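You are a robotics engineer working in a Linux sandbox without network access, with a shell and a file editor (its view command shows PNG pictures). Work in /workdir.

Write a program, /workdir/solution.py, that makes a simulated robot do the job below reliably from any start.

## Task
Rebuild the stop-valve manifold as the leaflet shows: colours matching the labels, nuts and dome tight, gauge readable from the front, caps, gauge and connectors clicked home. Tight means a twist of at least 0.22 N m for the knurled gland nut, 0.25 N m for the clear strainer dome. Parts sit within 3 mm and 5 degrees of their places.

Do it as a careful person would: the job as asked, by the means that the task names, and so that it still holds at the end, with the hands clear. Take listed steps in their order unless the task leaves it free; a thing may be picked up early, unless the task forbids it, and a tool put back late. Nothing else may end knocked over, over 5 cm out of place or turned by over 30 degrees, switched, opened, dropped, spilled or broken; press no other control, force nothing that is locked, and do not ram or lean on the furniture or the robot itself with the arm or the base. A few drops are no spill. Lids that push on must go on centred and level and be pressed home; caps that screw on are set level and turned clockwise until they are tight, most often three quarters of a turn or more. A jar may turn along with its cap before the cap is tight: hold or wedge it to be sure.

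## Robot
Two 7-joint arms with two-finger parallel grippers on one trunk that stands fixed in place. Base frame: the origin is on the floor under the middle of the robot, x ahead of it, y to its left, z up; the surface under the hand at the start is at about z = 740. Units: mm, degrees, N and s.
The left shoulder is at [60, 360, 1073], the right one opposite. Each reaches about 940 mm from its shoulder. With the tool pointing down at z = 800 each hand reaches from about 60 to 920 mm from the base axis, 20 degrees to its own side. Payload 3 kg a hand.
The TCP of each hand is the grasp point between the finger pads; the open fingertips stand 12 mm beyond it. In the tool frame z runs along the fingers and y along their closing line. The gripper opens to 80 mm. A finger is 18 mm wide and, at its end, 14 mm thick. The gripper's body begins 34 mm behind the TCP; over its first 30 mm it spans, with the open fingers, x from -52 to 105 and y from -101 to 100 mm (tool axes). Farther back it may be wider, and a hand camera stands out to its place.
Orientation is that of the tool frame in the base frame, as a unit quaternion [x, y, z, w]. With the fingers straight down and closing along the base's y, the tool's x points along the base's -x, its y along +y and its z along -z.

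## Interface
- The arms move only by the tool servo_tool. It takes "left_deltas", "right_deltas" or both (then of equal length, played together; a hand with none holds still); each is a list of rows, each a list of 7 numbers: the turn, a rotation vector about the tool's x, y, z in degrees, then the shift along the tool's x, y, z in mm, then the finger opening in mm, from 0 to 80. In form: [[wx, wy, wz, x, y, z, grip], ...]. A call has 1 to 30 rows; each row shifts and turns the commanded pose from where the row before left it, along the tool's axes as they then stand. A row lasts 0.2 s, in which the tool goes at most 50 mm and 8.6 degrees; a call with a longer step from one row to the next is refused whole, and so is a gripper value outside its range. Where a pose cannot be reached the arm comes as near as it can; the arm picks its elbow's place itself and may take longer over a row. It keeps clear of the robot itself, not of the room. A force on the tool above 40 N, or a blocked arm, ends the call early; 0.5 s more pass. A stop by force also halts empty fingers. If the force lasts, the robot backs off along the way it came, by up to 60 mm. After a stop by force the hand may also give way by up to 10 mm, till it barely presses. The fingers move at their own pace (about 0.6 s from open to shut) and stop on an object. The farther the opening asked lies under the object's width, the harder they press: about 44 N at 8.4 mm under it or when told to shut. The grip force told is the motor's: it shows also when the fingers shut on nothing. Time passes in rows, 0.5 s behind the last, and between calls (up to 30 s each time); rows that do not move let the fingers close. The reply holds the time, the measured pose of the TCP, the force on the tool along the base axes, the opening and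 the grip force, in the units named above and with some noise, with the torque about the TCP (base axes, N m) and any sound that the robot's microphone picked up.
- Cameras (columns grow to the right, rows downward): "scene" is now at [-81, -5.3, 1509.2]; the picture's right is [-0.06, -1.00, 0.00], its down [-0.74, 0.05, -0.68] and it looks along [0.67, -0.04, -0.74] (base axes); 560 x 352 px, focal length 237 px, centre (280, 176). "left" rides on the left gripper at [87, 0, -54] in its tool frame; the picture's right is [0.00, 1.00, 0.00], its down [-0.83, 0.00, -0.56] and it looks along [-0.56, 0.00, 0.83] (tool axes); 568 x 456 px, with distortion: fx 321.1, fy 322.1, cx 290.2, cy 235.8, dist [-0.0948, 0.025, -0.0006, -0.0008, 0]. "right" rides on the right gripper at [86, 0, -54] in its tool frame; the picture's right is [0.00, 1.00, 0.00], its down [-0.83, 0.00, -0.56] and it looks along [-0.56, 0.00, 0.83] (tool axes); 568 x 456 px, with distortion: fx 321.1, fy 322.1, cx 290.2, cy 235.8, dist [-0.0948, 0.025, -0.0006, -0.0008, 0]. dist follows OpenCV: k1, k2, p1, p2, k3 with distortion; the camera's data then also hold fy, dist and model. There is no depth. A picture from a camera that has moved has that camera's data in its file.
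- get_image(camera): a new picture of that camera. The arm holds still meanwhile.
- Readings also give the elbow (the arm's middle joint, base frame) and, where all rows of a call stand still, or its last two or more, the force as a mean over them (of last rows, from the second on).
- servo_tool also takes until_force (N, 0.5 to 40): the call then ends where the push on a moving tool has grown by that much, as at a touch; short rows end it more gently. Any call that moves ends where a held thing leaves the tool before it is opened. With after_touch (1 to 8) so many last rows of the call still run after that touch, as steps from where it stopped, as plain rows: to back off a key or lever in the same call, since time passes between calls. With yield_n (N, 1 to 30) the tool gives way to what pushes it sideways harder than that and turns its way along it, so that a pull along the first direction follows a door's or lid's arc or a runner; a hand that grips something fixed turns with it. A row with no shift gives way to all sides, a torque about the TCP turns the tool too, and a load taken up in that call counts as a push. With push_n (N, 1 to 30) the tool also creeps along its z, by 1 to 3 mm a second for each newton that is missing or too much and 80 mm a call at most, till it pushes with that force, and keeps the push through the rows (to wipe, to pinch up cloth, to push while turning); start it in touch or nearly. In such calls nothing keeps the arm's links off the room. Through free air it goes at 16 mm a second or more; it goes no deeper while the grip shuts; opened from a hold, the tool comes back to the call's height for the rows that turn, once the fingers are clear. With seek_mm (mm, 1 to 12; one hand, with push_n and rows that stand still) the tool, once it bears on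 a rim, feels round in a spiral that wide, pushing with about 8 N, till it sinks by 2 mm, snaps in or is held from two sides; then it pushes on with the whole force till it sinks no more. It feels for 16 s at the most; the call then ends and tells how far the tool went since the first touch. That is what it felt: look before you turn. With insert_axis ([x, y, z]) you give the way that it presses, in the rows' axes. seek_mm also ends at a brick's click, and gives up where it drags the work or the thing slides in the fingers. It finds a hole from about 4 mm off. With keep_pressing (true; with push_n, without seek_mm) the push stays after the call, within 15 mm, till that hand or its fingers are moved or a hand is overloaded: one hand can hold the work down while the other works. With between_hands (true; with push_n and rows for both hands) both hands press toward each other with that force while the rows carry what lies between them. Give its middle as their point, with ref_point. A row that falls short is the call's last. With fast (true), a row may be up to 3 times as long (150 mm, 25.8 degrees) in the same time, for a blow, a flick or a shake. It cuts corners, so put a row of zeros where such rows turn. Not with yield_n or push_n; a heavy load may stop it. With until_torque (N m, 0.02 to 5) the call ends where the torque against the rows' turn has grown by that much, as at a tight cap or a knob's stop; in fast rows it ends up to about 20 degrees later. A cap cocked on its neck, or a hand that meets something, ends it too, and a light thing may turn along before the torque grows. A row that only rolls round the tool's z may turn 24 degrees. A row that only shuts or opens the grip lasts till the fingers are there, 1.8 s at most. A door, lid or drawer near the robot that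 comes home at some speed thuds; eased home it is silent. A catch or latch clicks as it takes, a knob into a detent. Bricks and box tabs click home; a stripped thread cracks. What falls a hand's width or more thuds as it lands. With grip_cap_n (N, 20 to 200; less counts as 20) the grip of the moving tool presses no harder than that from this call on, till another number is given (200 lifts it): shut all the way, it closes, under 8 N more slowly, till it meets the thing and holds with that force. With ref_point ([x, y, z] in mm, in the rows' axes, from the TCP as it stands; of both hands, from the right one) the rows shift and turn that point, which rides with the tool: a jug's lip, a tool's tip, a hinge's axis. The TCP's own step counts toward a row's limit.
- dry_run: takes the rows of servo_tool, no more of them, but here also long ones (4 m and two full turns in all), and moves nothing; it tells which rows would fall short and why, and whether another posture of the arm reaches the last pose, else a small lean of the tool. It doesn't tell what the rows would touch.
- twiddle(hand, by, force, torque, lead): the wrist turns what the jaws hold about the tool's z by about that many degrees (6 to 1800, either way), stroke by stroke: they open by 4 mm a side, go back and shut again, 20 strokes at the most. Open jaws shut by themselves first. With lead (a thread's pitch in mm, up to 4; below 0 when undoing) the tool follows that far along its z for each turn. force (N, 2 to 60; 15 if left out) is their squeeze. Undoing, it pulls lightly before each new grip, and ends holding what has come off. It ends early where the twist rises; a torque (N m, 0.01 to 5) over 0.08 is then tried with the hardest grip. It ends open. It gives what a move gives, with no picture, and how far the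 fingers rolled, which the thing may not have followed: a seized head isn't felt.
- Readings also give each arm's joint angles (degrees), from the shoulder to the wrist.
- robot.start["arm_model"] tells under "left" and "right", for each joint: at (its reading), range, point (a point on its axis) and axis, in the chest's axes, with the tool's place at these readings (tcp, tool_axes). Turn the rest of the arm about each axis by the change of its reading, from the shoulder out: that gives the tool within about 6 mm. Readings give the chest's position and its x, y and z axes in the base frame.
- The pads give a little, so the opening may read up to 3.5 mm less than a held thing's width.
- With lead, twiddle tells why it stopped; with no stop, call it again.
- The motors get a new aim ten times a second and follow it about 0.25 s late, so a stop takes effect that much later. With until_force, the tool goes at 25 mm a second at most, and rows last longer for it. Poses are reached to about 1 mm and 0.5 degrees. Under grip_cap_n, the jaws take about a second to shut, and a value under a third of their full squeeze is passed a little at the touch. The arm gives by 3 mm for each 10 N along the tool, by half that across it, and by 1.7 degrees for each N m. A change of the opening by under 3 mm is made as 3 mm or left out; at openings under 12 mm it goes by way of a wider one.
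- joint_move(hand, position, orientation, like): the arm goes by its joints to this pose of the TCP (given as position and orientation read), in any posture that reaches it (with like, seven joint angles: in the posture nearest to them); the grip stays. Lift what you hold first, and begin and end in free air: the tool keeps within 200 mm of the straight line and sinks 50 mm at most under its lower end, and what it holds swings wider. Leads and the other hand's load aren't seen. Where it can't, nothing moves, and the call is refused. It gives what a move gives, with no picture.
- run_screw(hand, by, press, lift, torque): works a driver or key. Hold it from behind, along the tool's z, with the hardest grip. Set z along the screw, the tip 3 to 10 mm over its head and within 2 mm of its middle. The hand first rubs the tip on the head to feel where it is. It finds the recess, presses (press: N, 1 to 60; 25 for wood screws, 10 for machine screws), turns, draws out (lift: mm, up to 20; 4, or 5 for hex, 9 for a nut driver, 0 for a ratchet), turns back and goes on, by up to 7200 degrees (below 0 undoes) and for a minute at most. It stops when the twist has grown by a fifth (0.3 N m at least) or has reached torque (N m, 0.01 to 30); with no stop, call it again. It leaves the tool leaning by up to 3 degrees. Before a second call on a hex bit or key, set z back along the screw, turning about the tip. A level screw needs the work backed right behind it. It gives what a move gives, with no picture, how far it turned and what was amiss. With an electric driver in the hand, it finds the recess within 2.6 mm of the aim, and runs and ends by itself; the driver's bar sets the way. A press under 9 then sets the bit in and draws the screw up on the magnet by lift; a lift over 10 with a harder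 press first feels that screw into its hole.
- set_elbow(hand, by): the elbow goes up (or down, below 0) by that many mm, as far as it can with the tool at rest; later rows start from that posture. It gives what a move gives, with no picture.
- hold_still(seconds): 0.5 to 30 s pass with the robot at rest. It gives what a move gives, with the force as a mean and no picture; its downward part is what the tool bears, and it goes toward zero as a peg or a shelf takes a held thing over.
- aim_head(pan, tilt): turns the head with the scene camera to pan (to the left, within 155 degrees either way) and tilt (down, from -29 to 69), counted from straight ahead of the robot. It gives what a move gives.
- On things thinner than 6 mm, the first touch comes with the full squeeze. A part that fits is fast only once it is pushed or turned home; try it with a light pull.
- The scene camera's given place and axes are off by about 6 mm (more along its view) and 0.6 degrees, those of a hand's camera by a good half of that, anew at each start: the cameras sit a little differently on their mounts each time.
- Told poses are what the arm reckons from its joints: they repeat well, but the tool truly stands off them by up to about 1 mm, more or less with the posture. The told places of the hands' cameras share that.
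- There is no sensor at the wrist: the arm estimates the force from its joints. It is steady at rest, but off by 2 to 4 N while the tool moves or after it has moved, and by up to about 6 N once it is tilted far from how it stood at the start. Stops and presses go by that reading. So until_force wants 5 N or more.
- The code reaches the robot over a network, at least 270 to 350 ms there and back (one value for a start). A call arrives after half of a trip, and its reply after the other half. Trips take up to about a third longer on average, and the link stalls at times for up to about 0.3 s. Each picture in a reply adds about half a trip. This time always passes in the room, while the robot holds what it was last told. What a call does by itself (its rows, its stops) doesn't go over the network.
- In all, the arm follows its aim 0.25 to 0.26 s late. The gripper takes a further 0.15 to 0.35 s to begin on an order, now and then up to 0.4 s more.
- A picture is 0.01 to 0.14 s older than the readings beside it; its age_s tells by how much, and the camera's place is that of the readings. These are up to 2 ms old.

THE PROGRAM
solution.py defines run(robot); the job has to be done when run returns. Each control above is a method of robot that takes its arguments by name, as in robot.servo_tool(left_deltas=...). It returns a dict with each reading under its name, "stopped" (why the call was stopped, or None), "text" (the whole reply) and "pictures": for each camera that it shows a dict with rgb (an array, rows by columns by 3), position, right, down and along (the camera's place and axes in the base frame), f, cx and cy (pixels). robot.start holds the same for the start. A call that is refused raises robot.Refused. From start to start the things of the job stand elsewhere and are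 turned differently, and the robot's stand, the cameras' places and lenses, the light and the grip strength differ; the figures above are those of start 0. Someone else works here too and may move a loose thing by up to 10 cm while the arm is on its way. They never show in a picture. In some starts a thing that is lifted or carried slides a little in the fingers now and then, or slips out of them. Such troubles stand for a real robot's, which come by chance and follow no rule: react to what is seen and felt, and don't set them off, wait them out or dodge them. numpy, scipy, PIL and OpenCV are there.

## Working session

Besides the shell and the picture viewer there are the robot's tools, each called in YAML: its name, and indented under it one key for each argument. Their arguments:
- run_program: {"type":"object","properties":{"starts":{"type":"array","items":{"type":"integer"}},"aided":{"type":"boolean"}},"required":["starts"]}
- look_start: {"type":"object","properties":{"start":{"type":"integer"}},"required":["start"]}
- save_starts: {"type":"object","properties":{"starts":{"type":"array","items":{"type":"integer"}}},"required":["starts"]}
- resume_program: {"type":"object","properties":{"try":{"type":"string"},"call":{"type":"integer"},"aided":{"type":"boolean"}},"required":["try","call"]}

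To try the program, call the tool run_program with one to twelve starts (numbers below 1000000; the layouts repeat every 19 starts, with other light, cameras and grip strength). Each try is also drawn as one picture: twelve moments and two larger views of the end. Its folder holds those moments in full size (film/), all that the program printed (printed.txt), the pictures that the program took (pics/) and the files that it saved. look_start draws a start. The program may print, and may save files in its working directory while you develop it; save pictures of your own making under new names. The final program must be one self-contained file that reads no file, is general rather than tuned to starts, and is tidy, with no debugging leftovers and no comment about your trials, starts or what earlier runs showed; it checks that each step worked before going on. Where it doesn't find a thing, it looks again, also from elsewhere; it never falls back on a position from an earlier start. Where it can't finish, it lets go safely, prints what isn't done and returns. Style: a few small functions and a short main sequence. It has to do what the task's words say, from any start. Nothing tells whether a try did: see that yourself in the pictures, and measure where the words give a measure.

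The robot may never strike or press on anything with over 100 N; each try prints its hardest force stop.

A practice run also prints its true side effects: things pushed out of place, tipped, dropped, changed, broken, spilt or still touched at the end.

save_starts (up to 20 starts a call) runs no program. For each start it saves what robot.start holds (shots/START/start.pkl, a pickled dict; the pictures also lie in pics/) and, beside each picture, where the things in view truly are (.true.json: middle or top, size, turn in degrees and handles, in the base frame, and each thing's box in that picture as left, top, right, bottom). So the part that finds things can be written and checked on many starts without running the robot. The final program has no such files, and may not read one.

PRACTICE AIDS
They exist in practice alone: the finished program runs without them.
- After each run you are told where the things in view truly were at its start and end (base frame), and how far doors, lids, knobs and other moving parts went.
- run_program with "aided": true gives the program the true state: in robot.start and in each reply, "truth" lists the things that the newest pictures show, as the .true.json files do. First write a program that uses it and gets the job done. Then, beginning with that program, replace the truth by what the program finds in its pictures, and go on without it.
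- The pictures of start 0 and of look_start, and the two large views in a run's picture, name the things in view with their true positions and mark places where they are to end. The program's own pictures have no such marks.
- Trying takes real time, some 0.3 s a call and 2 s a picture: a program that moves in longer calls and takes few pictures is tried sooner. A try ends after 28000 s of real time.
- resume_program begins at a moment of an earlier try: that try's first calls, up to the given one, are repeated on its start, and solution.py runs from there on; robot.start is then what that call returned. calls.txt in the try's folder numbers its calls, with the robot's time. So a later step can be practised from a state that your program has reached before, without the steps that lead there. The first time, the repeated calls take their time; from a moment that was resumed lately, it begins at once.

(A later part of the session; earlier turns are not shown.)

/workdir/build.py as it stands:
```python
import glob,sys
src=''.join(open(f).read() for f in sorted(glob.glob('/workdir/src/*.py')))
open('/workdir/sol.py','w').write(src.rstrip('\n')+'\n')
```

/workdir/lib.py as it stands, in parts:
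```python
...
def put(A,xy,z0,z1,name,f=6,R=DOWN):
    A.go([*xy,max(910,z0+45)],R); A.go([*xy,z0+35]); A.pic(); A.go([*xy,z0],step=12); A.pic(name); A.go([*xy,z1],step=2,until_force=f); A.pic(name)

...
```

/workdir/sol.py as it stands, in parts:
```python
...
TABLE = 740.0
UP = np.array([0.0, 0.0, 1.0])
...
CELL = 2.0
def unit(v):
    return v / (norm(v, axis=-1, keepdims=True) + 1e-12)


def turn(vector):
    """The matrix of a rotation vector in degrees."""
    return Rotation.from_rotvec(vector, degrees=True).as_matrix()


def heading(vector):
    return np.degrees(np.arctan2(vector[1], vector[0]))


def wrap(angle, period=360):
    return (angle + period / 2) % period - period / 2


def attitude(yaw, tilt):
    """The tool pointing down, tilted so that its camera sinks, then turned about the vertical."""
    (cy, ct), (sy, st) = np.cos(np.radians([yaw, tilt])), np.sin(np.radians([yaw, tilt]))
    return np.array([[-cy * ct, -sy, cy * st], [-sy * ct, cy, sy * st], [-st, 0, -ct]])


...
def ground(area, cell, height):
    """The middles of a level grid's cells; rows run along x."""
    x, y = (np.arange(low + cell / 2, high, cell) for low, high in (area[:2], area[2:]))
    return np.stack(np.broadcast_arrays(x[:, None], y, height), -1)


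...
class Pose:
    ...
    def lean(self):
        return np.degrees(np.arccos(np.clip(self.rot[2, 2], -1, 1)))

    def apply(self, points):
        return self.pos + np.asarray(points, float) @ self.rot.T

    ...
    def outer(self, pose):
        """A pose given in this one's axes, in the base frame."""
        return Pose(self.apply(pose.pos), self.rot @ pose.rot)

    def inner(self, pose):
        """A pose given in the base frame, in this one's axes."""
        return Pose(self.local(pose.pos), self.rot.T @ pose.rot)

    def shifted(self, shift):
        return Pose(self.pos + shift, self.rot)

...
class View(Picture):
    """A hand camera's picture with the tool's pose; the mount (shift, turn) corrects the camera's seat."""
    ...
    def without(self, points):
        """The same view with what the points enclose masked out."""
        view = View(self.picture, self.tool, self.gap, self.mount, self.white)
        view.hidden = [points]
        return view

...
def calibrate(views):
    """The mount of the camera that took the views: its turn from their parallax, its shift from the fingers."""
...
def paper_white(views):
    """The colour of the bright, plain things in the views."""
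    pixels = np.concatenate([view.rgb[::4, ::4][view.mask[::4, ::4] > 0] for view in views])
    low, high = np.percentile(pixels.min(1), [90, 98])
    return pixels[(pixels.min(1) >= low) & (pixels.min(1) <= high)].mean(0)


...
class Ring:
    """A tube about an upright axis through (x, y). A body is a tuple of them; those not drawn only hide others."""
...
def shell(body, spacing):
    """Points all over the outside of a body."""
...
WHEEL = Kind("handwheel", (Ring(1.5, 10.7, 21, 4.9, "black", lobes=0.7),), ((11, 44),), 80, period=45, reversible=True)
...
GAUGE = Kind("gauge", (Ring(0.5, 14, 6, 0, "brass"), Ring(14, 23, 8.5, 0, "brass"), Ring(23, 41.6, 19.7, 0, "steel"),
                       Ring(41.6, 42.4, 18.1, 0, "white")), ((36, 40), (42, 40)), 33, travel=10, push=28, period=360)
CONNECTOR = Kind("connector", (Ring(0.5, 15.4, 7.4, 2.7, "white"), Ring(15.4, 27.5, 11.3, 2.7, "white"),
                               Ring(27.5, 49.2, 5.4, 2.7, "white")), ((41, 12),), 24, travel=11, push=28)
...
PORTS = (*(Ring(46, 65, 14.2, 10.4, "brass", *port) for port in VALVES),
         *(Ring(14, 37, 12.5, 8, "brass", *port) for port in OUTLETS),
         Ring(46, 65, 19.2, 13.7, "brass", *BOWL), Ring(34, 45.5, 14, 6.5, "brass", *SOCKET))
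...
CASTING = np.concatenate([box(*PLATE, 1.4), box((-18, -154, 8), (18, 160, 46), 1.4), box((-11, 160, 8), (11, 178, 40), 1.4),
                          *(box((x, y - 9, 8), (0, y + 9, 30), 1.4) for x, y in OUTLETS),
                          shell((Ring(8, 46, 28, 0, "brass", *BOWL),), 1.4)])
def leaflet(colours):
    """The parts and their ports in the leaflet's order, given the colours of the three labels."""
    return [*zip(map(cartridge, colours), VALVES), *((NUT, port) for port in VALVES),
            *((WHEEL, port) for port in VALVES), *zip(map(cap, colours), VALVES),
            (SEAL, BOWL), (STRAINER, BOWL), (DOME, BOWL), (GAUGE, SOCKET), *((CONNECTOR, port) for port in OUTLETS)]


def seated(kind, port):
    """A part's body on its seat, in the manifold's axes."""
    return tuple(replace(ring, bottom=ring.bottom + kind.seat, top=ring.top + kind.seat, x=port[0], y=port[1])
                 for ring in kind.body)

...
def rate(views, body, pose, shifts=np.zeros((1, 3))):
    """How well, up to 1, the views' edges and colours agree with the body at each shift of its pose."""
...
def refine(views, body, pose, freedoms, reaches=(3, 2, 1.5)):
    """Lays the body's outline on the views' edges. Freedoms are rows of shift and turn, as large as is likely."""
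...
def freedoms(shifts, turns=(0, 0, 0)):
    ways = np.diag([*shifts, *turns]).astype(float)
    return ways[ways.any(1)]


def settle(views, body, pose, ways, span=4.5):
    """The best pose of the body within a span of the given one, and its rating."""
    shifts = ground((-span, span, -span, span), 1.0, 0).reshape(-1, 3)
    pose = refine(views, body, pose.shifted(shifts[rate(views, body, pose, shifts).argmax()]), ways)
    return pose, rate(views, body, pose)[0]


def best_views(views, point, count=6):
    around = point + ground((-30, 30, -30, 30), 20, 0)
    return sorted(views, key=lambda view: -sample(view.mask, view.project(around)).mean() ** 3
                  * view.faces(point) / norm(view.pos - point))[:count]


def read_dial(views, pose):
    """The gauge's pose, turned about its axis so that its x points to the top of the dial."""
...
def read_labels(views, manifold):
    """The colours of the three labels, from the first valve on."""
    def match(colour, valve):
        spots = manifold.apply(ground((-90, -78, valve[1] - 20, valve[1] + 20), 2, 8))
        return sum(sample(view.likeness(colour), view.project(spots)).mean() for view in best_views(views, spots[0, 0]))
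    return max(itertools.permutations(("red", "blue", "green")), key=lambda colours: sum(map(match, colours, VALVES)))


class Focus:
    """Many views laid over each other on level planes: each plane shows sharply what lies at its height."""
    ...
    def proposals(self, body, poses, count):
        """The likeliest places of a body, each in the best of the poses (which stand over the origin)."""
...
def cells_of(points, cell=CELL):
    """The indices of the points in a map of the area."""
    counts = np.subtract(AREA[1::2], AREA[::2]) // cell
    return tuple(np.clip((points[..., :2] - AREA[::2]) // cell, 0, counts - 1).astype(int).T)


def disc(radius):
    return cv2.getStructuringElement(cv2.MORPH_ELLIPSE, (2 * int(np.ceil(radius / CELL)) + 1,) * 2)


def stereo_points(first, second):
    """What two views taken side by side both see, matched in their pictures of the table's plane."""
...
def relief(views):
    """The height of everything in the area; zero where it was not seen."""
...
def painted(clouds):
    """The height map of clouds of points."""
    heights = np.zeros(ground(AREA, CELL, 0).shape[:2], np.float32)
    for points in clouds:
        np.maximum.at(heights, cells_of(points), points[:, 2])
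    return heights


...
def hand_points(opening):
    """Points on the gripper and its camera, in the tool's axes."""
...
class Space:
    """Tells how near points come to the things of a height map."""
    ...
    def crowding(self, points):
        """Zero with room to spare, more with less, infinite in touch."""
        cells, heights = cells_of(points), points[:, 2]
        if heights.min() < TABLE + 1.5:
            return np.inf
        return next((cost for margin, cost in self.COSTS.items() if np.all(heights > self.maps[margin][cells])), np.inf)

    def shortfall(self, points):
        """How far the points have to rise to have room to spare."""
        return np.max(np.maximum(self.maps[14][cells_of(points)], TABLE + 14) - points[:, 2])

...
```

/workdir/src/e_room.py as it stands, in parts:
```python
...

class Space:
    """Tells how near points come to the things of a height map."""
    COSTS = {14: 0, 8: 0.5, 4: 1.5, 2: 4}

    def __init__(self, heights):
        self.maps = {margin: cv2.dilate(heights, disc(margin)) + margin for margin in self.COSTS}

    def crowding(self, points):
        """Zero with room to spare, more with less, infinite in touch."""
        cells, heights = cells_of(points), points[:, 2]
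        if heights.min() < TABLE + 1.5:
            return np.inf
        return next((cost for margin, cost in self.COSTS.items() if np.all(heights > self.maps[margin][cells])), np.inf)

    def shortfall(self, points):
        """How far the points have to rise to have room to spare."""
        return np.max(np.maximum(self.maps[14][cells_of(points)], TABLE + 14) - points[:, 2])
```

View /workdir/pics/m1.png

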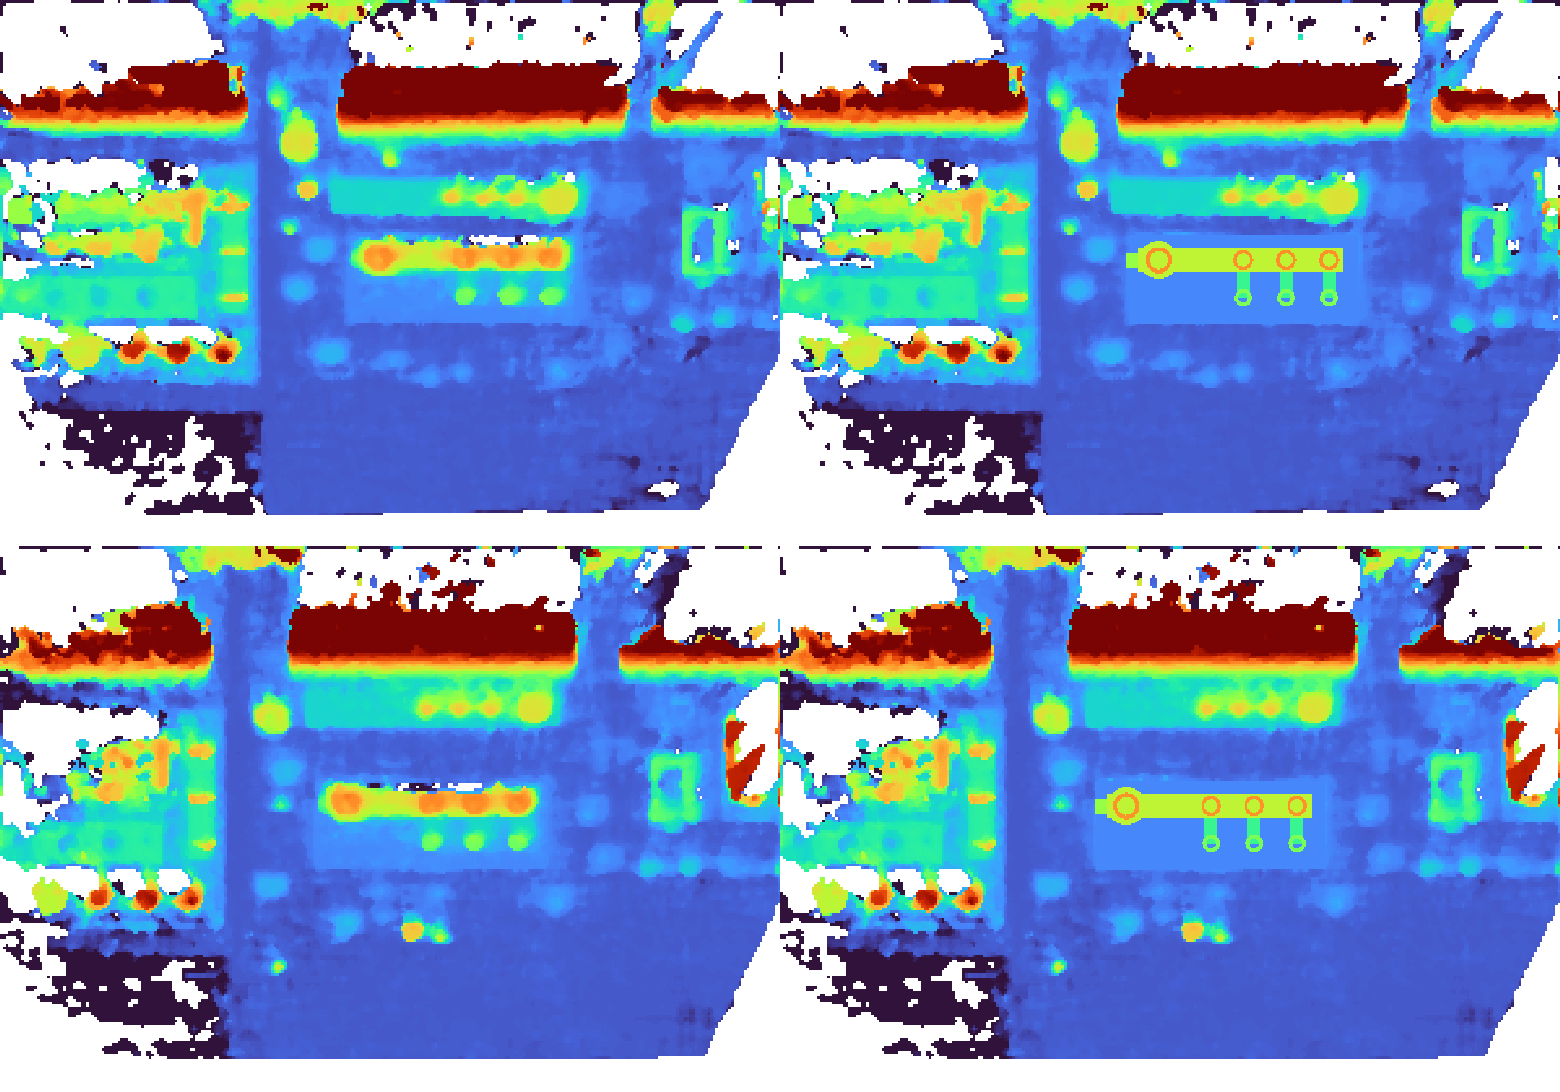

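```bash
cd /workdir && cat > src/f_arm.py <<'E'


# ---------------------------------------------------------------- arms
# A station is a pose of the tool: x, y, z, yaw and tilt. Its yaw is not wrapped, so the wrist stays in its range.

class Trouble(Exception):
    """A step did not work."""


class Dropped(Trouble):
    """The held part left the fingers."""


def tool_at(station):
    return Pose(station[:3], attitude(*station[3:]))


def raised(station, rise):
    return station + (0, 0, rise, 0, 0)


def between(start, goal, stride):
    count = int(max(norm((goal - start)[:3]) / stride, norm((goal - start)[3:]) / 7.5)) + 1
    return np.linspace(start, goal, count + 1)[1:]


class Arm:
    STILL = [0] * 6
    BALL = np.array([(0, 0, -1), *(attitude(yaw, tilt)[:, 2] for tilt in (40, 75) for yaw in range(0, 360, 40))])

    def __init__(self, robot, hand):
        self.robot, self.hand, self.side = robot, hand, 1 if hand == "left" else -1
        self.shoulder = np.array([60, 360 * self.side, 1073])
        self.rest = np.array([380, 540 * self.side, 1060, 0, 0])
        self.opening, self.station, self.mount, self.white, self.clicked = 80.0, np.zeros(5), np.zeros(6), None, False
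        self.read(robot.start)

    def read(self, reply):
        self.tool = Pose(np.array(reply[f"{self.hand}_position"], float),
                         Rotation.from_quat(reply[f"{self.hand}_orientation"]).as_matrix())
        self.gap = reply[f"{self.hand}_finger_gap"]
        middle = heading(self.tool.pos - self.shoulder) - 55 * self.side
        self.station = np.r_[self.tool.pos, middle + wrap(heading(self.tool.rot[:, 1]) - 90 - middle),
                             heading(-self.tool.rot[2, ::-2])]
        self.clicked |= "snap" in reply.get("text", "") or "click" in reply.get("text", "")
        stopped = reply.get("stopped")
        if "left the tool" in (stopped or ""):
            raise Dropped("it slipped out of the fingers")
        return stopped

    def call(self, control, **options):
        return self.read(getattr(self.robot, control)(**options))

    def servo(self, rows, **options):
        rows = [[*map(float, row), self.opening] for row in rows]
        return self.call("servo_tool", **{f"{self.hand}_deltas": rows}, **options)

    def rows_along(self, stations):
        tools = [self.tool, *map(tool_at, stations)]
        steps = [before.inner(after) for before, after in zip(tools, tools[1:])]
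        return [[*Rotation.from_matrix(step.rot).as_rotvec(degrees=True), *step.pos] for step in steps]

    def go(self, goal, stride=45.0, **options):
        """Goes straight to a station; returns why it stopped short, if it did."""
        for _ in range(3 + len(between(self.station, goal, stride)) // 28):
            stations = between(self.station, goal, stride)
            stopped = self.servo(self.rows_along(stations[:28]) + [self.STILL] * (len(stations) <= 28), **options)
            if stopped or (norm((self.station - goal)[:3]) < 2 and norm((self.station - goal)[3:]) < 1):
                return stopped
        return "out of reach"

    def move(self, goal, stride=45.0, **options):
        stopped = self.go(goal, stride, **options)
        if stopped:
            raise Trouble(f"the {self.hand} arm stopped: {stopped}")

    def grip(self, opening):
        if opening != self.opening:
            self.opening = float(opening)
            self.servo([self.STILL])

    def look(self):
        picture = self.robot.get_image(camera=self.hand)["pictures"][self.hand]
        return View(picture, self.tool, self.gap, self.mount, self.white)

    def yaws(self, point, first=0.0, period=15):
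        """The yaws, a period apart, that the wrist can take at a point."""
        middle = heading(point[:3] - self.shoulder) - 55 * self.side
        yaws = middle + wrap(np.arange(first, first + 359, period) - middle)
        return yaws[np.abs(yaws - middle) < 148]

    def wrist(self, tool):
        """Where the last joint and the one before it stand when the arm reaches out."""
        along = tool.rot[:, 2]
        last = tool.pos - 207 * along
        return last, last - 88 * unit(np.cross(along, np.cross(last - self.shoulder, along)))

    def slack(self, station):
        """How much farther the arm could reach."""
        span = norm(self.wrist(tool_at(station))[1] - self.shoulder)
        return min(719 - span, span - 230, 280 + self.side * station[1])

    def links(self, station):
        """Points on the underside of the wrist and the forearm."""
        tool = tool_at(station)
        last, wrist = self.wrist(tool)
        span, back = norm(self.shoulder - wrist), unit(self.shoulder - wrist)
        across = unit(np.cross(back, UP))
        bend = np.arccos(min(1, (392 ** 2 + span ** 2 - 326 ** 2) / (2 * 392 * span)))
        forearm = np.cos(bend) * back + np.sin(bend) * np.cross(across, back)
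        balls = [(tool.apply((0, 0, -z)), 46) for z in (130, 160, 185)] + [((last + wrist) / 2, 54), (last, 54)]
        balls += [(wrist + side * across + far * forearm, 54) for side in (-50, 0, 50) for far in (0, 50, 100, 150)]
        return np.concatenate([centre + radius * self.BALL for centre, radius in balls])

    def points(self, station, opening):
        return np.concatenate([tool_at(station).apply(hand_points(opening)), self.links(station)])

    def strain(self, station, opening, space):
        """What a station costs: little when it is upright, well within reach and clear of things."""
        slack = min(self.slack(station), self.slack(raised(station, 60)))
        if slack < 1:
            return np.inf
        twist = wrap(station[3] - heading(station[:3] - self.shoulder))
        return space.crowding(self.points(station, opening)) + abs(station[4]) / 12 + 12 / (slack + 2) + abs(twist) / 150

    def route(self, goal):
        """Stations that lead to the goal; a stretched arm draws in before it turns the hand."""
        if min(map(self.slack, between(self.station, goal, 30))) > min(20, self.slack(self.station), self.slack(goal)) - 1:
            return [self.station, goal]
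        drawn = [end.copy() for end in (self.station, goal)]
        for end in drawn:
            reach = (end[:3] - self.shoulder)[:2]
            end[:2] = self.shoulder[:2] + unit(reach) * min(norm(reach), 590)
        return [self.station, *drawn, goal]

    def travel(self, goal, space, load=np.zeros((0, 3))):
        """Rises, crosses clear of everything with the load (points in the tool's axes), and comes down on the goal."""
        route = np.array(self.route(goal))
        route[:, 2] = max(self.station[2], goal[2])
        stations = [route[0], *np.concatenate([between(a, b, 12) for a, b in zip(route, route[1:])])]
        opening = round(self.gap)
        route[:, 2] += max(0, *(space.shortfall(np.concatenate([self.points(station, opening), tool_at(station).apply(load)]))
                                for station in stations))
        for station in (*route, goal):
            if norm(station - self.station) > 3:
                self.move(station, 25 if len(load) else 45)
E
cat > src/g_plan.py <<'E'


# ---------------------------------------------------------------- choosing how to take and set down a part

@dataclass(eq=False)
class Part:
    kind: Kind
    pose: Pose

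    def points(self, spacing=1.4):
        return self.pose.apply(shell(self.kind.body, spacing))

    @property
    def middle(self):
        return self.pose.apply(self.kind.middle)

    @property
    def level(self):
        """Whether it stands on its foot or on its head."""
        return abs(self.pose.lean - 90) > 84

    @property
    def visible(self):
        """Its body, without the foot that a rack's hole hides."""
        if self.level and 3 < self.pose.pos[2] - TABLE < 10 and self.kind.height > 40:
            return *self.kind.body, Ring(-1, 14, 40, 0, "brass", drawn=False)
        return self.kind.body

    @property
    def ways(self):
        """How far its pose may be off."""
        if not self.level:
            return freedoms((8, 8, 3), (8, 8, 8))
        return freedoms((8, 8, 3), (0, 0, 10 if self.kind is WHEEL else 0))


@dataclass
class Grasp:
    arm: Arm
    yaw: float
    tilt: float
    height: float
    width: float
    wall: float
    short: float

    @property
    def opening(self):
        return self.width + 11

    def station(self, part):
        """Where the tool takes the part; the fingertips keep off what it lies on."""
        yaw = self.yaw if part.level else self.yaw + wrap(heading(part.pose.rot[:, 2]) - self.yaw, 180)
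        rot = attitude(yaw, self.tilt)
        pads = part.pose.apply((0, 0, self.height)) + self.wall * rot[:, 1] - self.short * unit(rot[:, 2] * (1, 1, 0))
        floor = max(TABLE, part.points(6)[:, 2].min() - 1)
        pads[2] = max(pads[2], floor + 2.5 + np.abs(rot[2]) @ (9, 0, 8.5))
        return np.r_[pads - 3 * rot[:, 2], yaw, self.tilt]


def holding(held, foot, yaw, lean=0.0):
    """The station that brings the foot of a part, held in this pose to the tool, to a point with a lean."""
    tilt = wrap(heading(-held.rot[::-2, 2]) + lean)
    return np.r_[foot - attitude(yaw, tilt) @ held.pos, yaw, tilt]


def grasps(arm, part, space):
    """The ways in which an arm can take a part, each with its cost, the cheapest first."""
    kind, found = part.kind, []
    yaws = arm.yaws(part.pose.pos) if part.level else arm.yaws(part.pose.pos, heading(part.pose.rot[:, 2]), 180)
    walls = (kind.wall, -kind.wall) if kind.wall else (0,)
    for yaw, tilt, grip, wall in itertools.product(yaws, range(-55, 36, 5), kind.grips, walls):
        for short in (0, 6) if abs(tilt) > 25 and part.level else (0,):
            grasp = Grasp(arm, yaw, tilt, *grip, wall, short)
            found.append((arm.strain(grasp.station(part), grasp.opening, space) + short / 3 + kind.grips.index(grip), grasp))
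    return sorted((pair for pair in found if pair[0] < np.inf), key=lambda pair: pair[0])


def setting(arm, kind, held, opening, target, space, tilts):
    """The cheapest yaw at which to bring a held part upright into the target pose, with its cost."""
    if not tilts[0] <= holding(held, target.pos, 0)[4] <= tilts[1]:
        return np.inf, 0
    spin = heading(tool_at(holding(held, target.pos, 0)).outer(held).rot[:, 0])
    yaws = arm.yaws(target.pos, heading(target.rot[:, 0]) - spin, kind.period) if kind.period else arm.yaws(target.pos)
    return min(((arm.strain(holding(held, target.pos, yaw), opening, space), yaw) for yaw in yaws), default=(np.inf, 0))


def cheapest(part, picks, target, space, tilts):
    """Of the ways to take a part, the one that is cheapest together with setting it into the target pose."""
    best = np.inf, None
    for cost, grasp in picks:
        if cost < best[0]:
            held = tool_at(grasp.station(part)).inner(part.pose)
            cost += setting(grasp.arm, part.kind, held, grasp.opening, target, space, tilts)[0]
            best = min(best, (cost, grasp), key=lambda pair: pair[0])
    return best
E
cat > src/h_bench.py <<'E'


# ---------------------------------------------------------------- what is known of the bench

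class Lost(Trouble):
    """A part is not where it was last seen."""


class Bench:
    def __init__(self, robot):
        self.arms = Arm(robot, "left"), Arm(robot, "right")
        self.loose, self.fitted = [], ()

    def sweep(self):
        """Pictures of the whole bench from above, by hand."""
        views = {}
        for arm in self.arms:
            arm.move(raised(arm.station, max(0, 1030 - arm.station[2])))
            arm.move(arm.rest)
        for arm in self.arms:
            arm.grip(80)
            views[arm] = []
            for x, y in [(410, y) for y in range(350, -1, -70)] + [(700, y) for y in range(0, 351, 70)]:
                arm.move(np.array([x, arm.side * y, 1030, 0, 0]))
                views[arm].append(arm.look())
            arm.move(arm.rest)
        return views

    def survey(self, by_arm):
        """Seats the cameras, then finds the manifold, its labels, the parts and the heights of all else."""
        for arm, views in by_arm.items():
            arm.mount, arm.white = calibrate(views), paper_white(views)
            for view in views:
                view.white = arm.white
        self.views = sum(by_arm.values(), [])
        focus = Focus(self.views)
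        self.manifold = self.find_manifold(focus)
        self.steps = leaflet(read_labels(self.views, self.manifold))
        kinds = [kind for kind, _ in self.steps]
        for kind in dict.fromkeys(kinds):
            self.loose += self.find(kind, focus, standing(kind), kinds.count(kind))
        self.chart(relief(self.views))

    def find_manifold(self, focus):
        poses = focus.proposals(PORTS, [Pose(TABLE * UP, turn([0, 0, yaw])) for yaw in range(-18, 19, 3)], 3)
        pose, rating = max((settle(best_views(focus.views, pose.pos), PORTS, pose, freedoms((8, 8, 2), (0, 0, 3)))
                            for pose in poses), key=lambda pair: pair[1])
        if rating < 0.33:
            raise Trouble("the manifold was not found")
        return pose

    def find(self, kind, focus, poses, count):
        """Up to so many parts of a kind that are not known yet."""
        found = []
        for pose in focus.proposals(Part(kind, poses[0]).visible, poses, count + 4):
            part = Part(kind, pose)
            if all(norm((part.middle - other.middle)[:2]) > 17 for other in self.loose):
                found.append((observe(part, best_views(focus.views, part.middle)), part))
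        return [part for rating, part in sorted(found, key=lambda pair: -pair[0])[:count] if rating > 0.16]

    def chart(self, heights):
        """Keeps the heights of what is neither manifold nor part, and where the table is bare."""
        self.bare = np.abs(heights - TABLE) < 6
        heights = heights[tuple(ndimage.distance_transform_edt(heights == 0, return_distances=False, return_indices=True))]
        heights[cv2.dilate(painted([self.manifold.apply(CASTING)]), disc(6)) > 0] = 0
        for part in self.loose:
            near = cv2.dilate(painted([part.points()]), disc(16)) > 0
            heights[near] = np.minimum(heights[near], TABLE + 21 * (len(part.visible) > len(part.kind.body)))
        self.scenery = cv2.dilate(heights * (heights > TABLE + 10), disc(2))

    def heights(self, without=None):
        clouds = [self.manifold.apply(points) for points in (CASTING, shell(PORTS + self.fitted, 1.4))]
        return np.maximum(self.scenery, painted(clouds + [part.points() for part in self.loose if part is not without]))

    def space(self, without=None):
        return Space(self.heights(without))

    def seat(self, kind, port, manifold=None):
        return (manifold or self.manifold).outer(Pose(np.array([*port, kind.seat])))

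    def clearings(self, part):
        """Spots of bare table within both arms' reach, the roomiest first."""
        room = CELL * ndimage.distance_transform_edt(self.heights(part) == 0)
        firm = ndimage.uniform_filter(self.bare.astype(float), 25) > 0.9
        spots = ground((360, 560, -160, 160), 20, TABLE).reshape(-1, 3)
        worth = np.minimum(room[cells_of(spots)], 100) * firm[cells_of(spots)] - norm(spots - part.middle, axis=1) / 30
        return spots[np.argsort(-worth)[:3]]


def standing(kind):
    """The poses, over the origin, in which a part stands on the table or in a rack."""
    foot = TABLE + (7 if kind in (GAUGE, CONNECTOR) else 0)
    return [Pose(foot * UP, turn([0, 0, yaw])) for yaw in ((0, 15, 30) if kind is WHEEL else (0,))]


def observe(part, views, span=4.5):
    """Corrects a part's pose from views of it, and returns how well it fits them."""
    part.pose, rating = settle(views, part.visible, part.pose, part.ways, span)
    if part.kind is GAUGE:
        part.pose = read_dial(views, part.pose)
    return rating
E
cat > src/i_job.py <<'E'


# ---------------------------------------------------------------- the job

def tilts_at_port(kind):
    return (-3, 3) if kind.torque or kind.wall else (-26, 21)


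def plan(bench, kind, port):
    """The part to take for a port, how to take it, and the clearing to bring it to if it can't go there at once."""
    options = []
    for part in (part for part in bench.loose if part.kind == kind):
        space = bench.space(part)
        picks = sorted((pick for arm in bench.arms for pick in grasps(arm, part, space)), key=lambda pair: pair[0])
        options.append((*cheapest(part, picks, bench.seat(kind, port), space, tilts_at_port(kind)), part, None))
        if kind is not GAUGE and options[-1][0] > 6:
            for spot in map(Pose, bench.clearings(part)):
                cost, grasp = cheapest(part, picks, spot, space, (-56, 41))
                options.append((cost + 6, grasp, part, spot))
    cost, grasp, part, spot = min(options, key=lambda option: option[0], default=[np.inf] * 4)
    if cost == np.inf:
        raise Trouble("no hand can take it")
    return part, grasp, spot


def pick(bench, part, grasp):
    """Comes down on a part, checking its place on the way, and takes it. Returns its pose to the tool."""
    arm, views = grasp.arm, []
    for other in bench.arms:
        if other is not arm and norm(other.station - other.rest) > 10:
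            other.travel(other.rest, bench.space())
    arm.travel(raised(grasp.station(part), 110), bench.space())
    arm.grip(grasp.opening)
    for rise in (110, 42, 0):
        if views:
            arm.move(raised(grasp.station(part), rise), *((25,) if rise else (4,)), **({} if rise else {"until_force": 8}))
        views.append(arm.look())
        seen = copy(part)
        observe(seen, views, 6.5 if rise > 100 else 1.5)
        if rate(views[-1:], seen.visible, seen.pose)[0] < 0.2:
            raise Lost("it is not where it was seen")
        part.pose = seen.pose
    arm.grip(0)
    if abs(arm.gap + 1.1 - grasp.width) > 2.5:
        raise Lost("the fingers missed it")
    held = arm.tool.inner(part.pose)
    return held.shifted((0, -grasp.wall - held.apply((0, 0, grasp.height))[1], 0))


def in_hand(kind, held, views):
    """The pose of a held part to the tool, corrected if the views show that it has slid."""
    tool = views[-1].tool
    ways = np.array([np.r_[4 * tool.rot[:, 0], 0, 0, 0], np.r_[4 * tool.rot[:, 2], 0, 0, 0], np.r_[0, 0, 0, 6 * tool.rot[:, 1]]])
    seen = tool.inner(refine(views[-1:], kind.body, tool.outer(held), ways, (10, 6, 3, 2)))
    return seen if norm(seen.apply(shell(kind.body, 6)) - held.apply(shell(kind.body, 6)), axis=1).max() > 200 else held


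def sight_port(bench, port, views, load):
    """The manifold's pose as this arm sees it at a port."""
    body = tuple(replace(ring, drawn=np.hypot(ring.x - port[0], ring.y - port[1]) < 70)
                 for ring in PORTS + bench.fitted)
    views = [view.without(view.tool.apply(load)) for view in views]
    pose, rating = settle(views, body, bench.manifold, freedoms((5, 5, 2)), 3.5)
    return pose


def mouth(bench, port):
    """The height of what stands highest on a port."""
    return max(ring.top for ring in PORTS + bench.fitted if (ring.x, ring.y) == port)


def sink(arm, station, force):
    """Goes down slowly till it pushes with a force; returns how far above the station it got."""
    arm.go(raised(station, -4), 1.5 if force > 10 else 2.0, until_force=force)
    return arm.station[2] - station[2]


def insert(bench, part, held, grasp, port):
    """Brings a held part over its port, lines it up by sight and lowers it in. Returns its seat."""
    arm, kind, space = grasp.arm, part.kind, bench.space(part)
    load, gap = held.apply(shell(kind.body, 6)), mouth(bench, port) - kind.seat
    seat = bench.seat(kind, port)
    yaw = setting(arm, kind, held, grasp.opening, seat, space, (-90, 90))[1]
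    arm.travel(raised(holding(held, seat.pos, yaw), gap + 70), space, load)
    views = [arm.look()]
    arm.move(raised(holding(held, seat.pos, yaw), gap + 28), 20)
    views.append(arm.look())
    held = in_hand(kind, held, views)
    seat = bench.seat(kind, port, sight_port(bench, port, views, load))
    station = holding(held, seat.pos, yaw)
    for rise in (14, 5):
        arm.move(raised(station, gap + rise), 6)
    short = sink(arm, station, 6)
    if short > kind.travel + 2.5 and not kind.wall:
        arm.servo([arm.STILL] * 5, push_n=10, seek_mm=4, insert_axis=list(-arm.tool.rot[2]))
        short = arm.station[2] - station[2]
    return seat, station, short


def let_go(arm, grasp):
    arm.grip(grasp.opening - 3)
    arm.go(raised(arm.station, 55), 20)


def screw(arm, kind):
    """Turns a nut or the dome on till it is tight."""
    arm.opening = arm.gap + 8
    for _ in range(4):
        if "torque" in (arm.call("twiddle", hand=arm.hand, by=1440, force=15, torque=kind.torque, lead=2) or ""):
            return
    raise Trouble("it does not get tight")


def set_down(bench, part, held, grasp, spot):
    """Stands a held part on a clearing."""
    arm, space = grasp.arm, bench.space(part)
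    yaw = setting(arm, part.kind, held, grasp.opening, spot, space, (-90, 90))[1]
    station = holding(held, spot.pos, yaw)
    arm.travel(raised(station, 20), space, held.apply(shell(part.kind.body, 6)))
    sink(arm, station, 5)
    part.pose = Pose(spot.pos, arm.tool.outer(held).rot)
    let_go(arm, grasp)


def fit(bench, kind, port):
    """One move of a part toward its port; returns whether it is home."""
    part, grasp, spot = plan(bench, kind, port)
    arm = grasp.arm
    held = pick(bench, part, grasp)
    if spot:
        set_down(bench, part, held, grasp, spot)
        return False
    arm.clicked = False
    seat, station, short = insert(bench, part, held, grasp, port)
    if kind.torque:
        screw(arm, kind)
    if kind.push and not arm.clicked:
        sink(arm, raised(station, -10), kind.push)
    let_go(arm, grasp)
    bench.loose.remove(part)
    bench.fitted += seated(kind, port)
    return True


def run(robot):
    bench = Bench(robot)
    bench.survey(bench.sweep())
    for kind, port in bench.steps:
        while not fit(bench, kind, port):
            pass
    for arm in bench.arms:
        arm.travel(arm.rest, bench.space())
E
cat > k8.py <<'E'
from data import *
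from sol import *
import sol,sys,time,types
def bench_of(s):
    V,T=views(s)
    start={h+'_'+k:v for h,y in(('left',540),('right',-540)) for k,v in dict(position=[380,y,1060],orientation=[0,1,0,0],finger_gap=80).items()}
    b=Bench(types.SimpleNamespace(start=start)); M=pickle.load(open('mounts2.pkl','rb'))
    sol.calibrate=lambda vs: vs[0].mount
    b.survey({b.arms[0]:V['left'],b.arms[1]:V['right']}); return b
if __name__=='__main__':
  import os; os.makedirs('benches',exist_ok=True)
  for s in map(int,sys.argv[1:]):
    b=bench_of(s); b.views=None; pickle.dump(b,open('benches/%d.pkl'%s,'wb')); print(s,len(b.loose),flush=True)
E
cat > k9.py <<'E'
from sol import *
import pickle,sys,time
for s in map(int,sys.argv[1:]):
    b=pickle.load(open('benches/%d.pkl'%s,'rb')); out=[]; t=time.time(); n=0
    for kind,port in b.steps:
        for k in range(3):
            try: part,g,spot=plan(b,kind,port)
            except Trouble as e:
                out.append('!!%s %s'%(kind.name,[p.pose.pos.round() for p in b.loose if p.kind==kind])); part=[p for p in b.loose if p.kind==kind][0]; break
            st=g.station(part); sp=b.space(part); cr=sp.crowding(g.arm.points(st,g.opening)); n+=1
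            held=tool_at(st).inner(part.pose); c,y=setting(g.arm,kind,held,g.opening,spot or b.seat(kind,port),sp,(-90,90))
            if g.tilt or cr>1 or c>3: out.append('%s%s[t%d s%d c%g|%.1f]'%(kind.name.split()[-1][:5],'>' if spot else '',g.tilt,g.arm.slack(st),cr,c))
            if not spot: break
            part.pose=spot
        b.loose.remove(part); b.fitted+=seated(kind,port)
    print(s,n,'%ds'%(time.time()-t),' '.join(out),flush=True)
E
python3 build.py; export OMP_NUM_THREADS=1; (python3 k8.py 0 2 4 6 8 10 12 14 16 18 > a.txt & python3 k8.py 1 3 5 7 9 11 13 15 17 >b.txt; wait); cat a.txt b.txt | xargs; timeout 250 python3 k9.py 0 8
```

```text
0 19 2 19 4 19 6 19 8 19 10 19 12 19 14 19 16 19 18 19 1 19 3 19 5 19 7 19 9 19 11 19 13 19 15 19 17 19
0 20 25s cartr[t10 s7 c0|1.0] !!strainer [array([949., 303., 740.])] conne[t-5 s15 c1.5|1.5] conne[t-10 s15 c0.5|1.7]
8 22 28s !!blue cartridge [array([939., 176., 741.])] cartr[t-25 s8 c0.5|2.3] dome>[t15 s10 c0|1.3] gauge[t0 s67 c1.5|1.2] conne[t0 s40 c1.5|1.6] conne[t0 s54 c1.5|0.8]
```

```bash
cd /workdir && cat > k10.py <<'E'
from sol import *
import pickle,sys
for s,name in((0,'strainer'),(8,'blue cartridge')):
    b=pickle.load(open('benches/%d.pkl'%s,'rb')); p=[p for p in b.loose if p.kind.name==name][0]; sp=b.space(p); arm=b.arms[0]
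    print(s,[(q.kind.name,q.pose.pos[:2].round()) for q in b.loose if q.pose.pos[1]>100 and q.pose.pos[0]>700],b.manifold.pos)
    for yaw in arm.yaws(p.pose.pos):
        for tilt in range(-55,46,5):
            g=Grasp(arm,yaw,tilt,*p.kind.grips[-1],0,6); st=g.station(p)
            if arm.slack(st)>-1 and abs(tilt)%10==0:
                P=arm.points(st,g.opening); d=P[:,2]-sp.maps[2][cells_of(P)]; i=d.argmin()
                print(yaw,tilt,'slack %.0f'%arm.slack(st),'worst %.0f'%d[i],P[i].round(),'link' if i>=len(hand_points(g.opening)) else hand_points(g.opening)[i].round())
E
python3 k10.py
```

```text
0 [('blue cartridge', array([853., 126.])), ('strainer', array([949., 303.])), ('dome', array([795., 284.]))] [700.75963101  37.66511589 739.89583297]
7.105427357601002e-15 30 slack -1 worst -23 [931. 405. 821.] [ -7. 102. -34.]
7.105427357601002e-15 40 slack 12 worst -32 [820. 289. 760.] [110. -14. -57.]
15.000000000000007 40 slack 9 worst -40 [936. 194. 805.] [  14. -102.  -34.]
-194.99999999999997 -50 slack 16 worst -51 [929. 414. 793.] [ -21. -102.  -34.]
-194.99999999999997 -40 slack 11 worst -44 [931. 414. 800.] [ -21. -102.  -34.]
-179.99999999999997 -50 slack 16 worst -19 [928. 405. 825.] [  21. -102.  -34.]
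-179.99999999999997 -40 slack 12 worst -21 [930. 405. 823.] [  14. -102.  -34.]
-179.99999999999997 -30 slack -1 worst -23 [931. 405. 821.] [   7. -102.  -34.]
-164.99999999999997 -50 slack 15 worst -45 [929. 192. 793.] [-21. 102. -34.]
-164.99999999999997 -40 slack 9 worst -40 [936. 194. 805.] [-14. 102. -34.]
-150.00000000000003 -50 slack 7 worst -100 [982. 205. 825.] [ 21. 102. -34.]
-29.999999999999964 40 slack 5 worst -97 [984. 401. 823.] [-14. 102. -34.]
-14.999999999999964 40 slack 11 worst -44 [931. 414. 800.] [ 21. 102. -34.]
8 [('red cartridge', array([745., 156.])), ('blue cartridge', array([939., 176.])), ('gland nut', array([712., 109.])), ('strainer', array([807., 129.])), ('dome', array([868., 145.]))] [ 700.82336009 -111.86763018  739.46445007]
-1.4210854715202004e-14 40 slack 5 worst -10 [926. 278. 831.] [-21. 102. -34.]
-210.0 -50 slack 9 worst -88 [972. 275. 829.] [  21. -102.  -34.]
-210.0 -40 slack 3 worst -91 [974. 274. 826.] [  14. -102.  -34.]
-195.0 -50 slack 10 worst -34 [926. 278. 807.] [ -7. -95. -34.]
-195.0 -40 slack 6 worst -33 [925. 278. 808.] [-14. -95. -34.]
-180.0 -50 slack 10 worst -14 [863. 169. 780.] [-52.   7. -45.]
-180.0 -40 slack 5 worst -10 [926. 278. 831.] [  21. -102.  -34.]
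-165.0 -50 slack 5 worst -41 [928.  67. 807.] [ -7. 102. -34.]
-30.000000000000014 40 slack 3 worst -91 [974. 274. 826.] [-14. 102. -34.]
-15.000000000000014 40 slack 6 worst -33 [925. 278. 808.] [ 14.  95. -34.]
```

```bash
cd /workdir && cat > k11.py <<'E'
from data import *
from sol import *
for s,ys in((0,((120,220),(390,480))),(8,((0,90),(260,350)))):
    V,T=views(s); vs=V['left']; b=pickle.load(open('benches/%d.pkl'%s,'rb'))
    P=np.concatenate([stereo_points(a,c) for a,c in zip(vs[6:],vs[7:])])
    for y0,y1 in ys:
        k=(P[:,1]>y0)&(P[:,1]<y1)&(P[:,0]>890)&(P[:,0]<990)&(P[:,2]>765)&(P[:,2]<880)
        Q=P[k]; r=least_squares(lambda c:c[0]+c[1]*(Q[:,2]-740)+c[2]*(Q[:,1]-(y0+y1)/2)-Q[:,0],[880,.7,0],loss='cauchy')
        print(s,y0,y1,r.x.round(3),np.median(np.abs(r.fun)).round(2))
        for x in(900,920,940): print('  x',x,'plane %.0f'%(740+(x-r.x[0])/r.x[1]),'scenery %.0f'%b.scenery[cells_of(np.array([[x,(y0+y1)/2,0.]]))][0])
    print([ (y,int(b.scenery[cells_of(np.array([[940,y,0.]]))][0])) for y in range(ys[0][1],ys[1][0],8)])
E
python3 k11.py; P=$(ls -d runs/01[012]_start8)/pics; ls $P | sed -n 8,18p | xargs
```

```text
0 120 220 [8.85683e+02 5.89000e-01 1.00000e-03] 3.2
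  x 900 plane 764 scenery 767
  x 920 plane 798 scenery 800
  x 940 plane 832 scenery 842
0 390 480 [8.86667e+02 6.12000e-01 4.20000e-02] 3.06
  x 900 plane 762 scenery 766
  x 920 plane 794 scenery 808
  x 940 plane 827 scenery 844
[(220, 836), (228, 835), (236, 835), (244, 833), (252, 833), (260, 0), (268, 0), (276, 0), (284, 0), (292, 0), (300, 0), (308, 0), (316, 0), (324, 0), (332, 0), (340, 0), (348, 0), (356, 0), (364, 0), (372, 753), (380, 802), (388, 824)]
8 0 90 [ 8.75501e+02  5.83000e-01 -1.00000e-03] 2.26
  x 900 plane 782 scenery 794
  x 920 plane 816 scenery 835
  x 940 plane 851 scenery 846
8 260 350 [8.86057e+02 5.63000e-01 1.20000e-02] 2.78
  x 900 plane 765 scenery 778
  x 920 plane 800 scenery 805
  x 940 plane 836 scenery 844
[(90, 0), (98, 0), (106, 0), (114, 0), (122, 0), (130, 0), (138, 0), (146, 750), (154, 0), (162, 0), (170, 0), (178, 0), (186, 0), (194, 0), (202, 0), (210, 0), (218, 825), (226, 830), (234, 842), (242, 844), (250, 845), (258, 845)]
003_left.png 006_left.json 006_left.png 008_left.json 008_left.png 011_left.json 011_left.png 013_left.json 013_left.png 015_left.json 015_left.png
```

```bash
cd /workdir && python3 - <<'E'
s=open('src/e_room.py').read()
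a=s.index('class Space')
s=s[:a]+'''class Space:
    """Tells how near points come to the measured things and to the scenery, whose heights tend to read high."""
    COSTS = {14: 0, 8: 0.5, 4: 1.5, 2: 4}

    def __init__(self, things, scenery):
        self.heights, self.things = np.maximum(things, scenery), cv2.dilate(things, disc(2)) + 2
        self.maps = {margin: cv2.dilate(self.heights, disc(margin)) + margin for margin in self.COSTS}

    def crowding(self, points):
        """Zero with room to spare, more with less, infinite in touch."""
        cells, heights = cells_of(points), points[:, 2]
        if np.any(heights < np.maximum(self.things[cells], TABLE + 1.5)):
            return np.inf
        for margin, cost in self.COSTS.items():
            depth = np.max(self.maps[margin][cells] - heights)
            if depth < 0:
                return cost
        return 8 + depth / 2 if depth < 20 else np.inf

    def shortfall(self, points):
        """How far the points have to rise to have room to spare."""
        return np.max(np.maximum(self.maps[14][cells_of(points)], TABLE + 14) - points[:, 2])
'''
open('src/e_room.py','w').write(s)
s=open('src/h_bench.py').read()
s=s.replace("self.scenery = cv2.dilate(heights * (heights > TABLE + 10), disc(2))","self.scenery = heights * (heights > TABLE + 10)")
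s=s.replace('''    def heights(self, without=None):''','''    def space(self, without=None):''').replace('''        return np.maximum(self.scenery, painted(clouds + [part.points() for part in self.loose if part is not without]))

    def space(self, without=None):
        return Space(self.heights(without))
''','''        return Space(painted(clouds + [part.points() for part in self.loose if part is not without]), self.scenery)
''').replace("self.heights(part) == 0","self.space(part).heights == 0")
open('src/h_bench.py','w').write(s)
s=open('src/g_plan.py').read()
s=s.replace("range(-55, 36, 5)","range(-60, 41, 5)")
open('src/g_plan.py','w').write(s)
s=open('src/i_job.py').read()
s=s.replace("(-56, 41)","(-61, 41)")
open('src/i_job.py','w').write(s)
E
python3 build.py; export OMP_NUM_THREADS=1; (python3 k8.py 0 2 4 6 8 10 12 14 16 18 > a.txt & python3 k8.py 1 3 5 7 9 11 13 15 17 >b.txt; wait);  (python3 k9.py 0 2 4 6 8 10 12 14 16 18 > a.txt & python3 k9.py 1 3 5 7 9 11 13 15 17 >b.txt; wait); cat a.txt b.txt
```

```text
Still running in the background as job /tmp/bash_jobs.1000/650aa6efd8c4 (pid 3038).
```

```bash
cd /workdir; cat /tmp/bash_jobs.1000/650aa6efd8c4/rc 2>/dev/null; cat a.txt b.txt; ps aux | grep k9 | head -3
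```

```text
0
0 22 33s cartr[t10 s7 c0|1.0] strai>[t-55 s14 c9.54822|4.7] conne[t-5 s18 c1.5|1.5] conne[t-10 s15 c0.5|1.7]
2 22 34s cartr[t5 s18 c0|0.7] cartr[t5 s67 c0|1.2] dome>[t35 s81 c1.5|3.1] gauge[t0 s111 c4|1.1] conne[t5 s51 c0.5|1.0]
4 22 37s cartr[t5 s33 c0.5|1.2] cap[t0 s210 c1.5|1.6] gauge[t5 s99 c1.5|1.6] conne[t0 s64 c1.5|1.6] conne[t0 s79 c4|0.7]
6 22 35s cartr[t-25 s12 c17.0558|2.8] cartr[t10 s10 c0.5|1.0] nut[t0 s137 c1.5|1.2] strai[t5 s11 c0.5|0.5] gauge>[t0 s27 c1.5|1.2] conne[t-5 s15 c1.5|1.5] conne[t-5 s16 c4|1.5]
8 24 39s cartr>[t40 s4 c8.93472|3.7] cartr[t-25 s8 c0|2.3] dome>[t15 s10 c0|1.3] gauge[t0 s67 c1.5|1.2] conne[t0 s40 c1.5|1.6] conne[t0 s54 c1.5|0.8]
10 23 37s cartr[t10 s22 c0.5|1.0] cartr[t-25 s7 c0.5|2.4] cartr[t15 s7 c0|1.3] dome>[t5 s14 c0.5|0.5] gauge[t0 s69 c1.5|1.2] conne[t0 s58 c4|0.8]
12 21 38s strai[t10 s29 c1.5|0.9] conne[t0 s68 c1.5|1.6] conne[t0 s49 c1.5|0.7]
14 22 37s cartr[t10 s14 c0|0.9] conne[t0 s81 c1.5|1.6] conne[t0 s96 c1.5|0.7]
16 21 33s cartr[t10 s14 c0.5|0.9] nut[t0 s179 c1.5|0.6] conne[t0 s68 c1.5|1.3]
18 19 26s cartr[t20 s7 c0|1.8] !!sealing ring [array([ 925., -364.,  741.])] strai[t20 s2 c0.5|1.8] gauge[t0 s72 c1.5|0.7] conne[t-5 s43 c4|1.6] conne[t0 s48 c4|0.8]
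1 23 37s cartr[t5 s161 c0|1.1] cartr[t-25 s10 c0.5|2.3] dome>[t15 s7 c0.5|1.4] gauge[t0 s58 c4|1.3] conne[t5 s20 c0.5|1.1] conne[t5 s15 c0.5|1.0] conne[t-5 s26 c4|1.6]
3 22 33s cap[t0 s200 c1.5|1.6] gauge[t10 s31 c4|2.6] conne[t5 s8 c1.5|1.1] conne[t15 s22 c1.5|1.4] conne[t20 s8 c1.5|1.7]
5 22 37s dome[t0 s6 c1.5|0.1] gauge[t5 s99 c0.5|2.7] conne[t5 s76 c0.5|1.0] conne[t0 s73 c1.5|0.7]
7 21 32s cartr[t5 s8 c0|0.5] nut[t0 s121 c4|0.7]
9 22 37s strai>[t-40 s61 c1.5|3.4] gauge[t0 s99 c4|0.6] conne[t5 s72 c0.5|1.0] conne[t0 s68 c1.5|0.7]
11 21 37s cartr[t5 s16 c0|0.6] cartr[t15 s16 c0|1.3] conne[t5 s93 c0.5|1.0]
13 22 35s gauge[t0 s99 c1.5|1.2] conne[t0 s68 c1.5|1.6] conne[t0 s84 c4|0.7]
15 23 37s cartr[t20 s10 c0.5|1.9] dome>[t10 s14 c0|0.9] gauge[t0 s50 c1.5|1.3] conne[t0 s36 c1.5|1.1] conne[t-5 s16 c0.5|1.5] conne[t0 s21 c1.5|0.8]
17 23 39s cartr>[t30 s7 c13.2361|2.6] cartr[t5 s36 c0|1.2] handw[t0 s85 c1.5|0.7] conne[t0 s79 c1.5|1.6] conne[t0 s96 c1.5|0.7]
agent     3073  0.0  0.0   4320  2612 ?        S    02:55   0:00 grep k9
```

```bash
cd /workdir && sed -i 's/kind is not GAUGE/kind != GAUGE/; s/kind is GAUGE/kind == GAUGE/; s/kind is WHEEL/kind == WHEEL/' src/*.py && python3 build.py && cat > k10.py <<'E'
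from sol import *
import pickle,sys
for s,name,a in((18,'sealing ring',1),(6,'cartridge',0),(17,'cartridge',0)):
    b=pickle.load(open('benches/%d.pkl'%s,'rb')); p=max([p for p in b.loose if name in p.kind.name],key=lambda p:p.pose.pos[0]); sp=b.space(p); arm=b.arms[a]
    print(s,p.pose.pos.round(),b.manifold.pos.round())
    R=[]
    for yaw in arm.yaws(p.pose.pos):
        for tilt in range(-60,46,5):
          for wall in {p.kind.wall,-p.kind.wall}:
            g=Grasp(arm,yaw,tilt,*p.kind.grips[-1],wall,6); st=g.station(p)
            if arm.slack(st)>0:
                P=arm.points(st,g.opening); d=P[:,2]-np.maximum(sp.maps[2][cells_of(P)],741.5); i=d.argmin()
                R.append((-d[i],'%d %d %d slack %.0f worst %.0f'%(yaw,tilt,wall,arm.slack(st),d[i]),P[i].round(),'link' if i>=len(hand_points(g.opening)) else hand_points(g.opening)[i].round()))
    for r in sorted(R,key=lambda r:r[0])[:6]: print(*r[1:])
E
python3 k10.py; python3 - <<'E'
import glob
from data import *
from sol import *
V,T=views(18); 
cv2.imwrite('pics/m1.png',np.hstack([V['right'][10].rgb[:,:,::-1],V['right'][11].rgb[:,:,::-1]]))
E
```

```text
18 [ 925. -364.  741.] [ 701. -112.  739.]
165 -60 22 slack 33 worst -46 [ 913. -404.  746.] [-5. 20. 12.]
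165 -55 22 slack 35 worst -46 [ 911. -407.  745.] [-5. 23. 12.]
165 -45 22 slack 35 worst -47 [ 919. -409.  755.] [ 9. 23. 12.]
-15 45 -22 slack 35 worst -47 [ 919. -409.  755.] [ -9. -23.  12.]
165 -50 22 slack 36 worst -47 [ 910. -407.  745.] [-5. 23. 12.]
195 -60 -22 slack 34 worst -47 [ 919. -318.  758.] [  9. -23.  12.]
6 [919. 284. 739.] [701.  39. 740.]
-194 -45 0 slack 42 worst -10 [917. 260. 785.] [ 5. 24. 12.]
-194 -30 0 slack 26 worst -11 [919. 259. 785.] [ 9. 24. 12.]
-14 30 0 slack 26 worst -11 [919. 259. 785.] [ -9. -24.  12.]
-194 -40 0 slack 39 worst -11 [916. 260. 784.] [ 5. 24. 12.]
-194 -35 0 slack 34 worst -12 [916. 260. 784.] [ 5. 24. 12.]
-14 35 0 slack 34 worst -12 [916. 260. 784.] [ -5. -24.  12.]
17 [895. 178. 739.] [651. -61. 739.]
-60 30 0 slack 8 worst -10 [876. 162. 787.] [ -9. -24.   8.]
-60 25 0 slack 1 worst -11 [876. 162. 786.] [ -9. -24.   8.]
-45 25 0 slack 14 worst -14 [876. 162. 783.] [ -2. -24.   8.]
-45 30 0 slack 23 worst -23 [920. 277. 826.] [ 21.  88. -54.]
-60 40 0 slack 18 worst -24 [877. 160. 786.] [ -9. -24.  12.]
-60 35 0 slack 13 worst -25 [877. 160. 785.] [ -9. -24.  12.]
```

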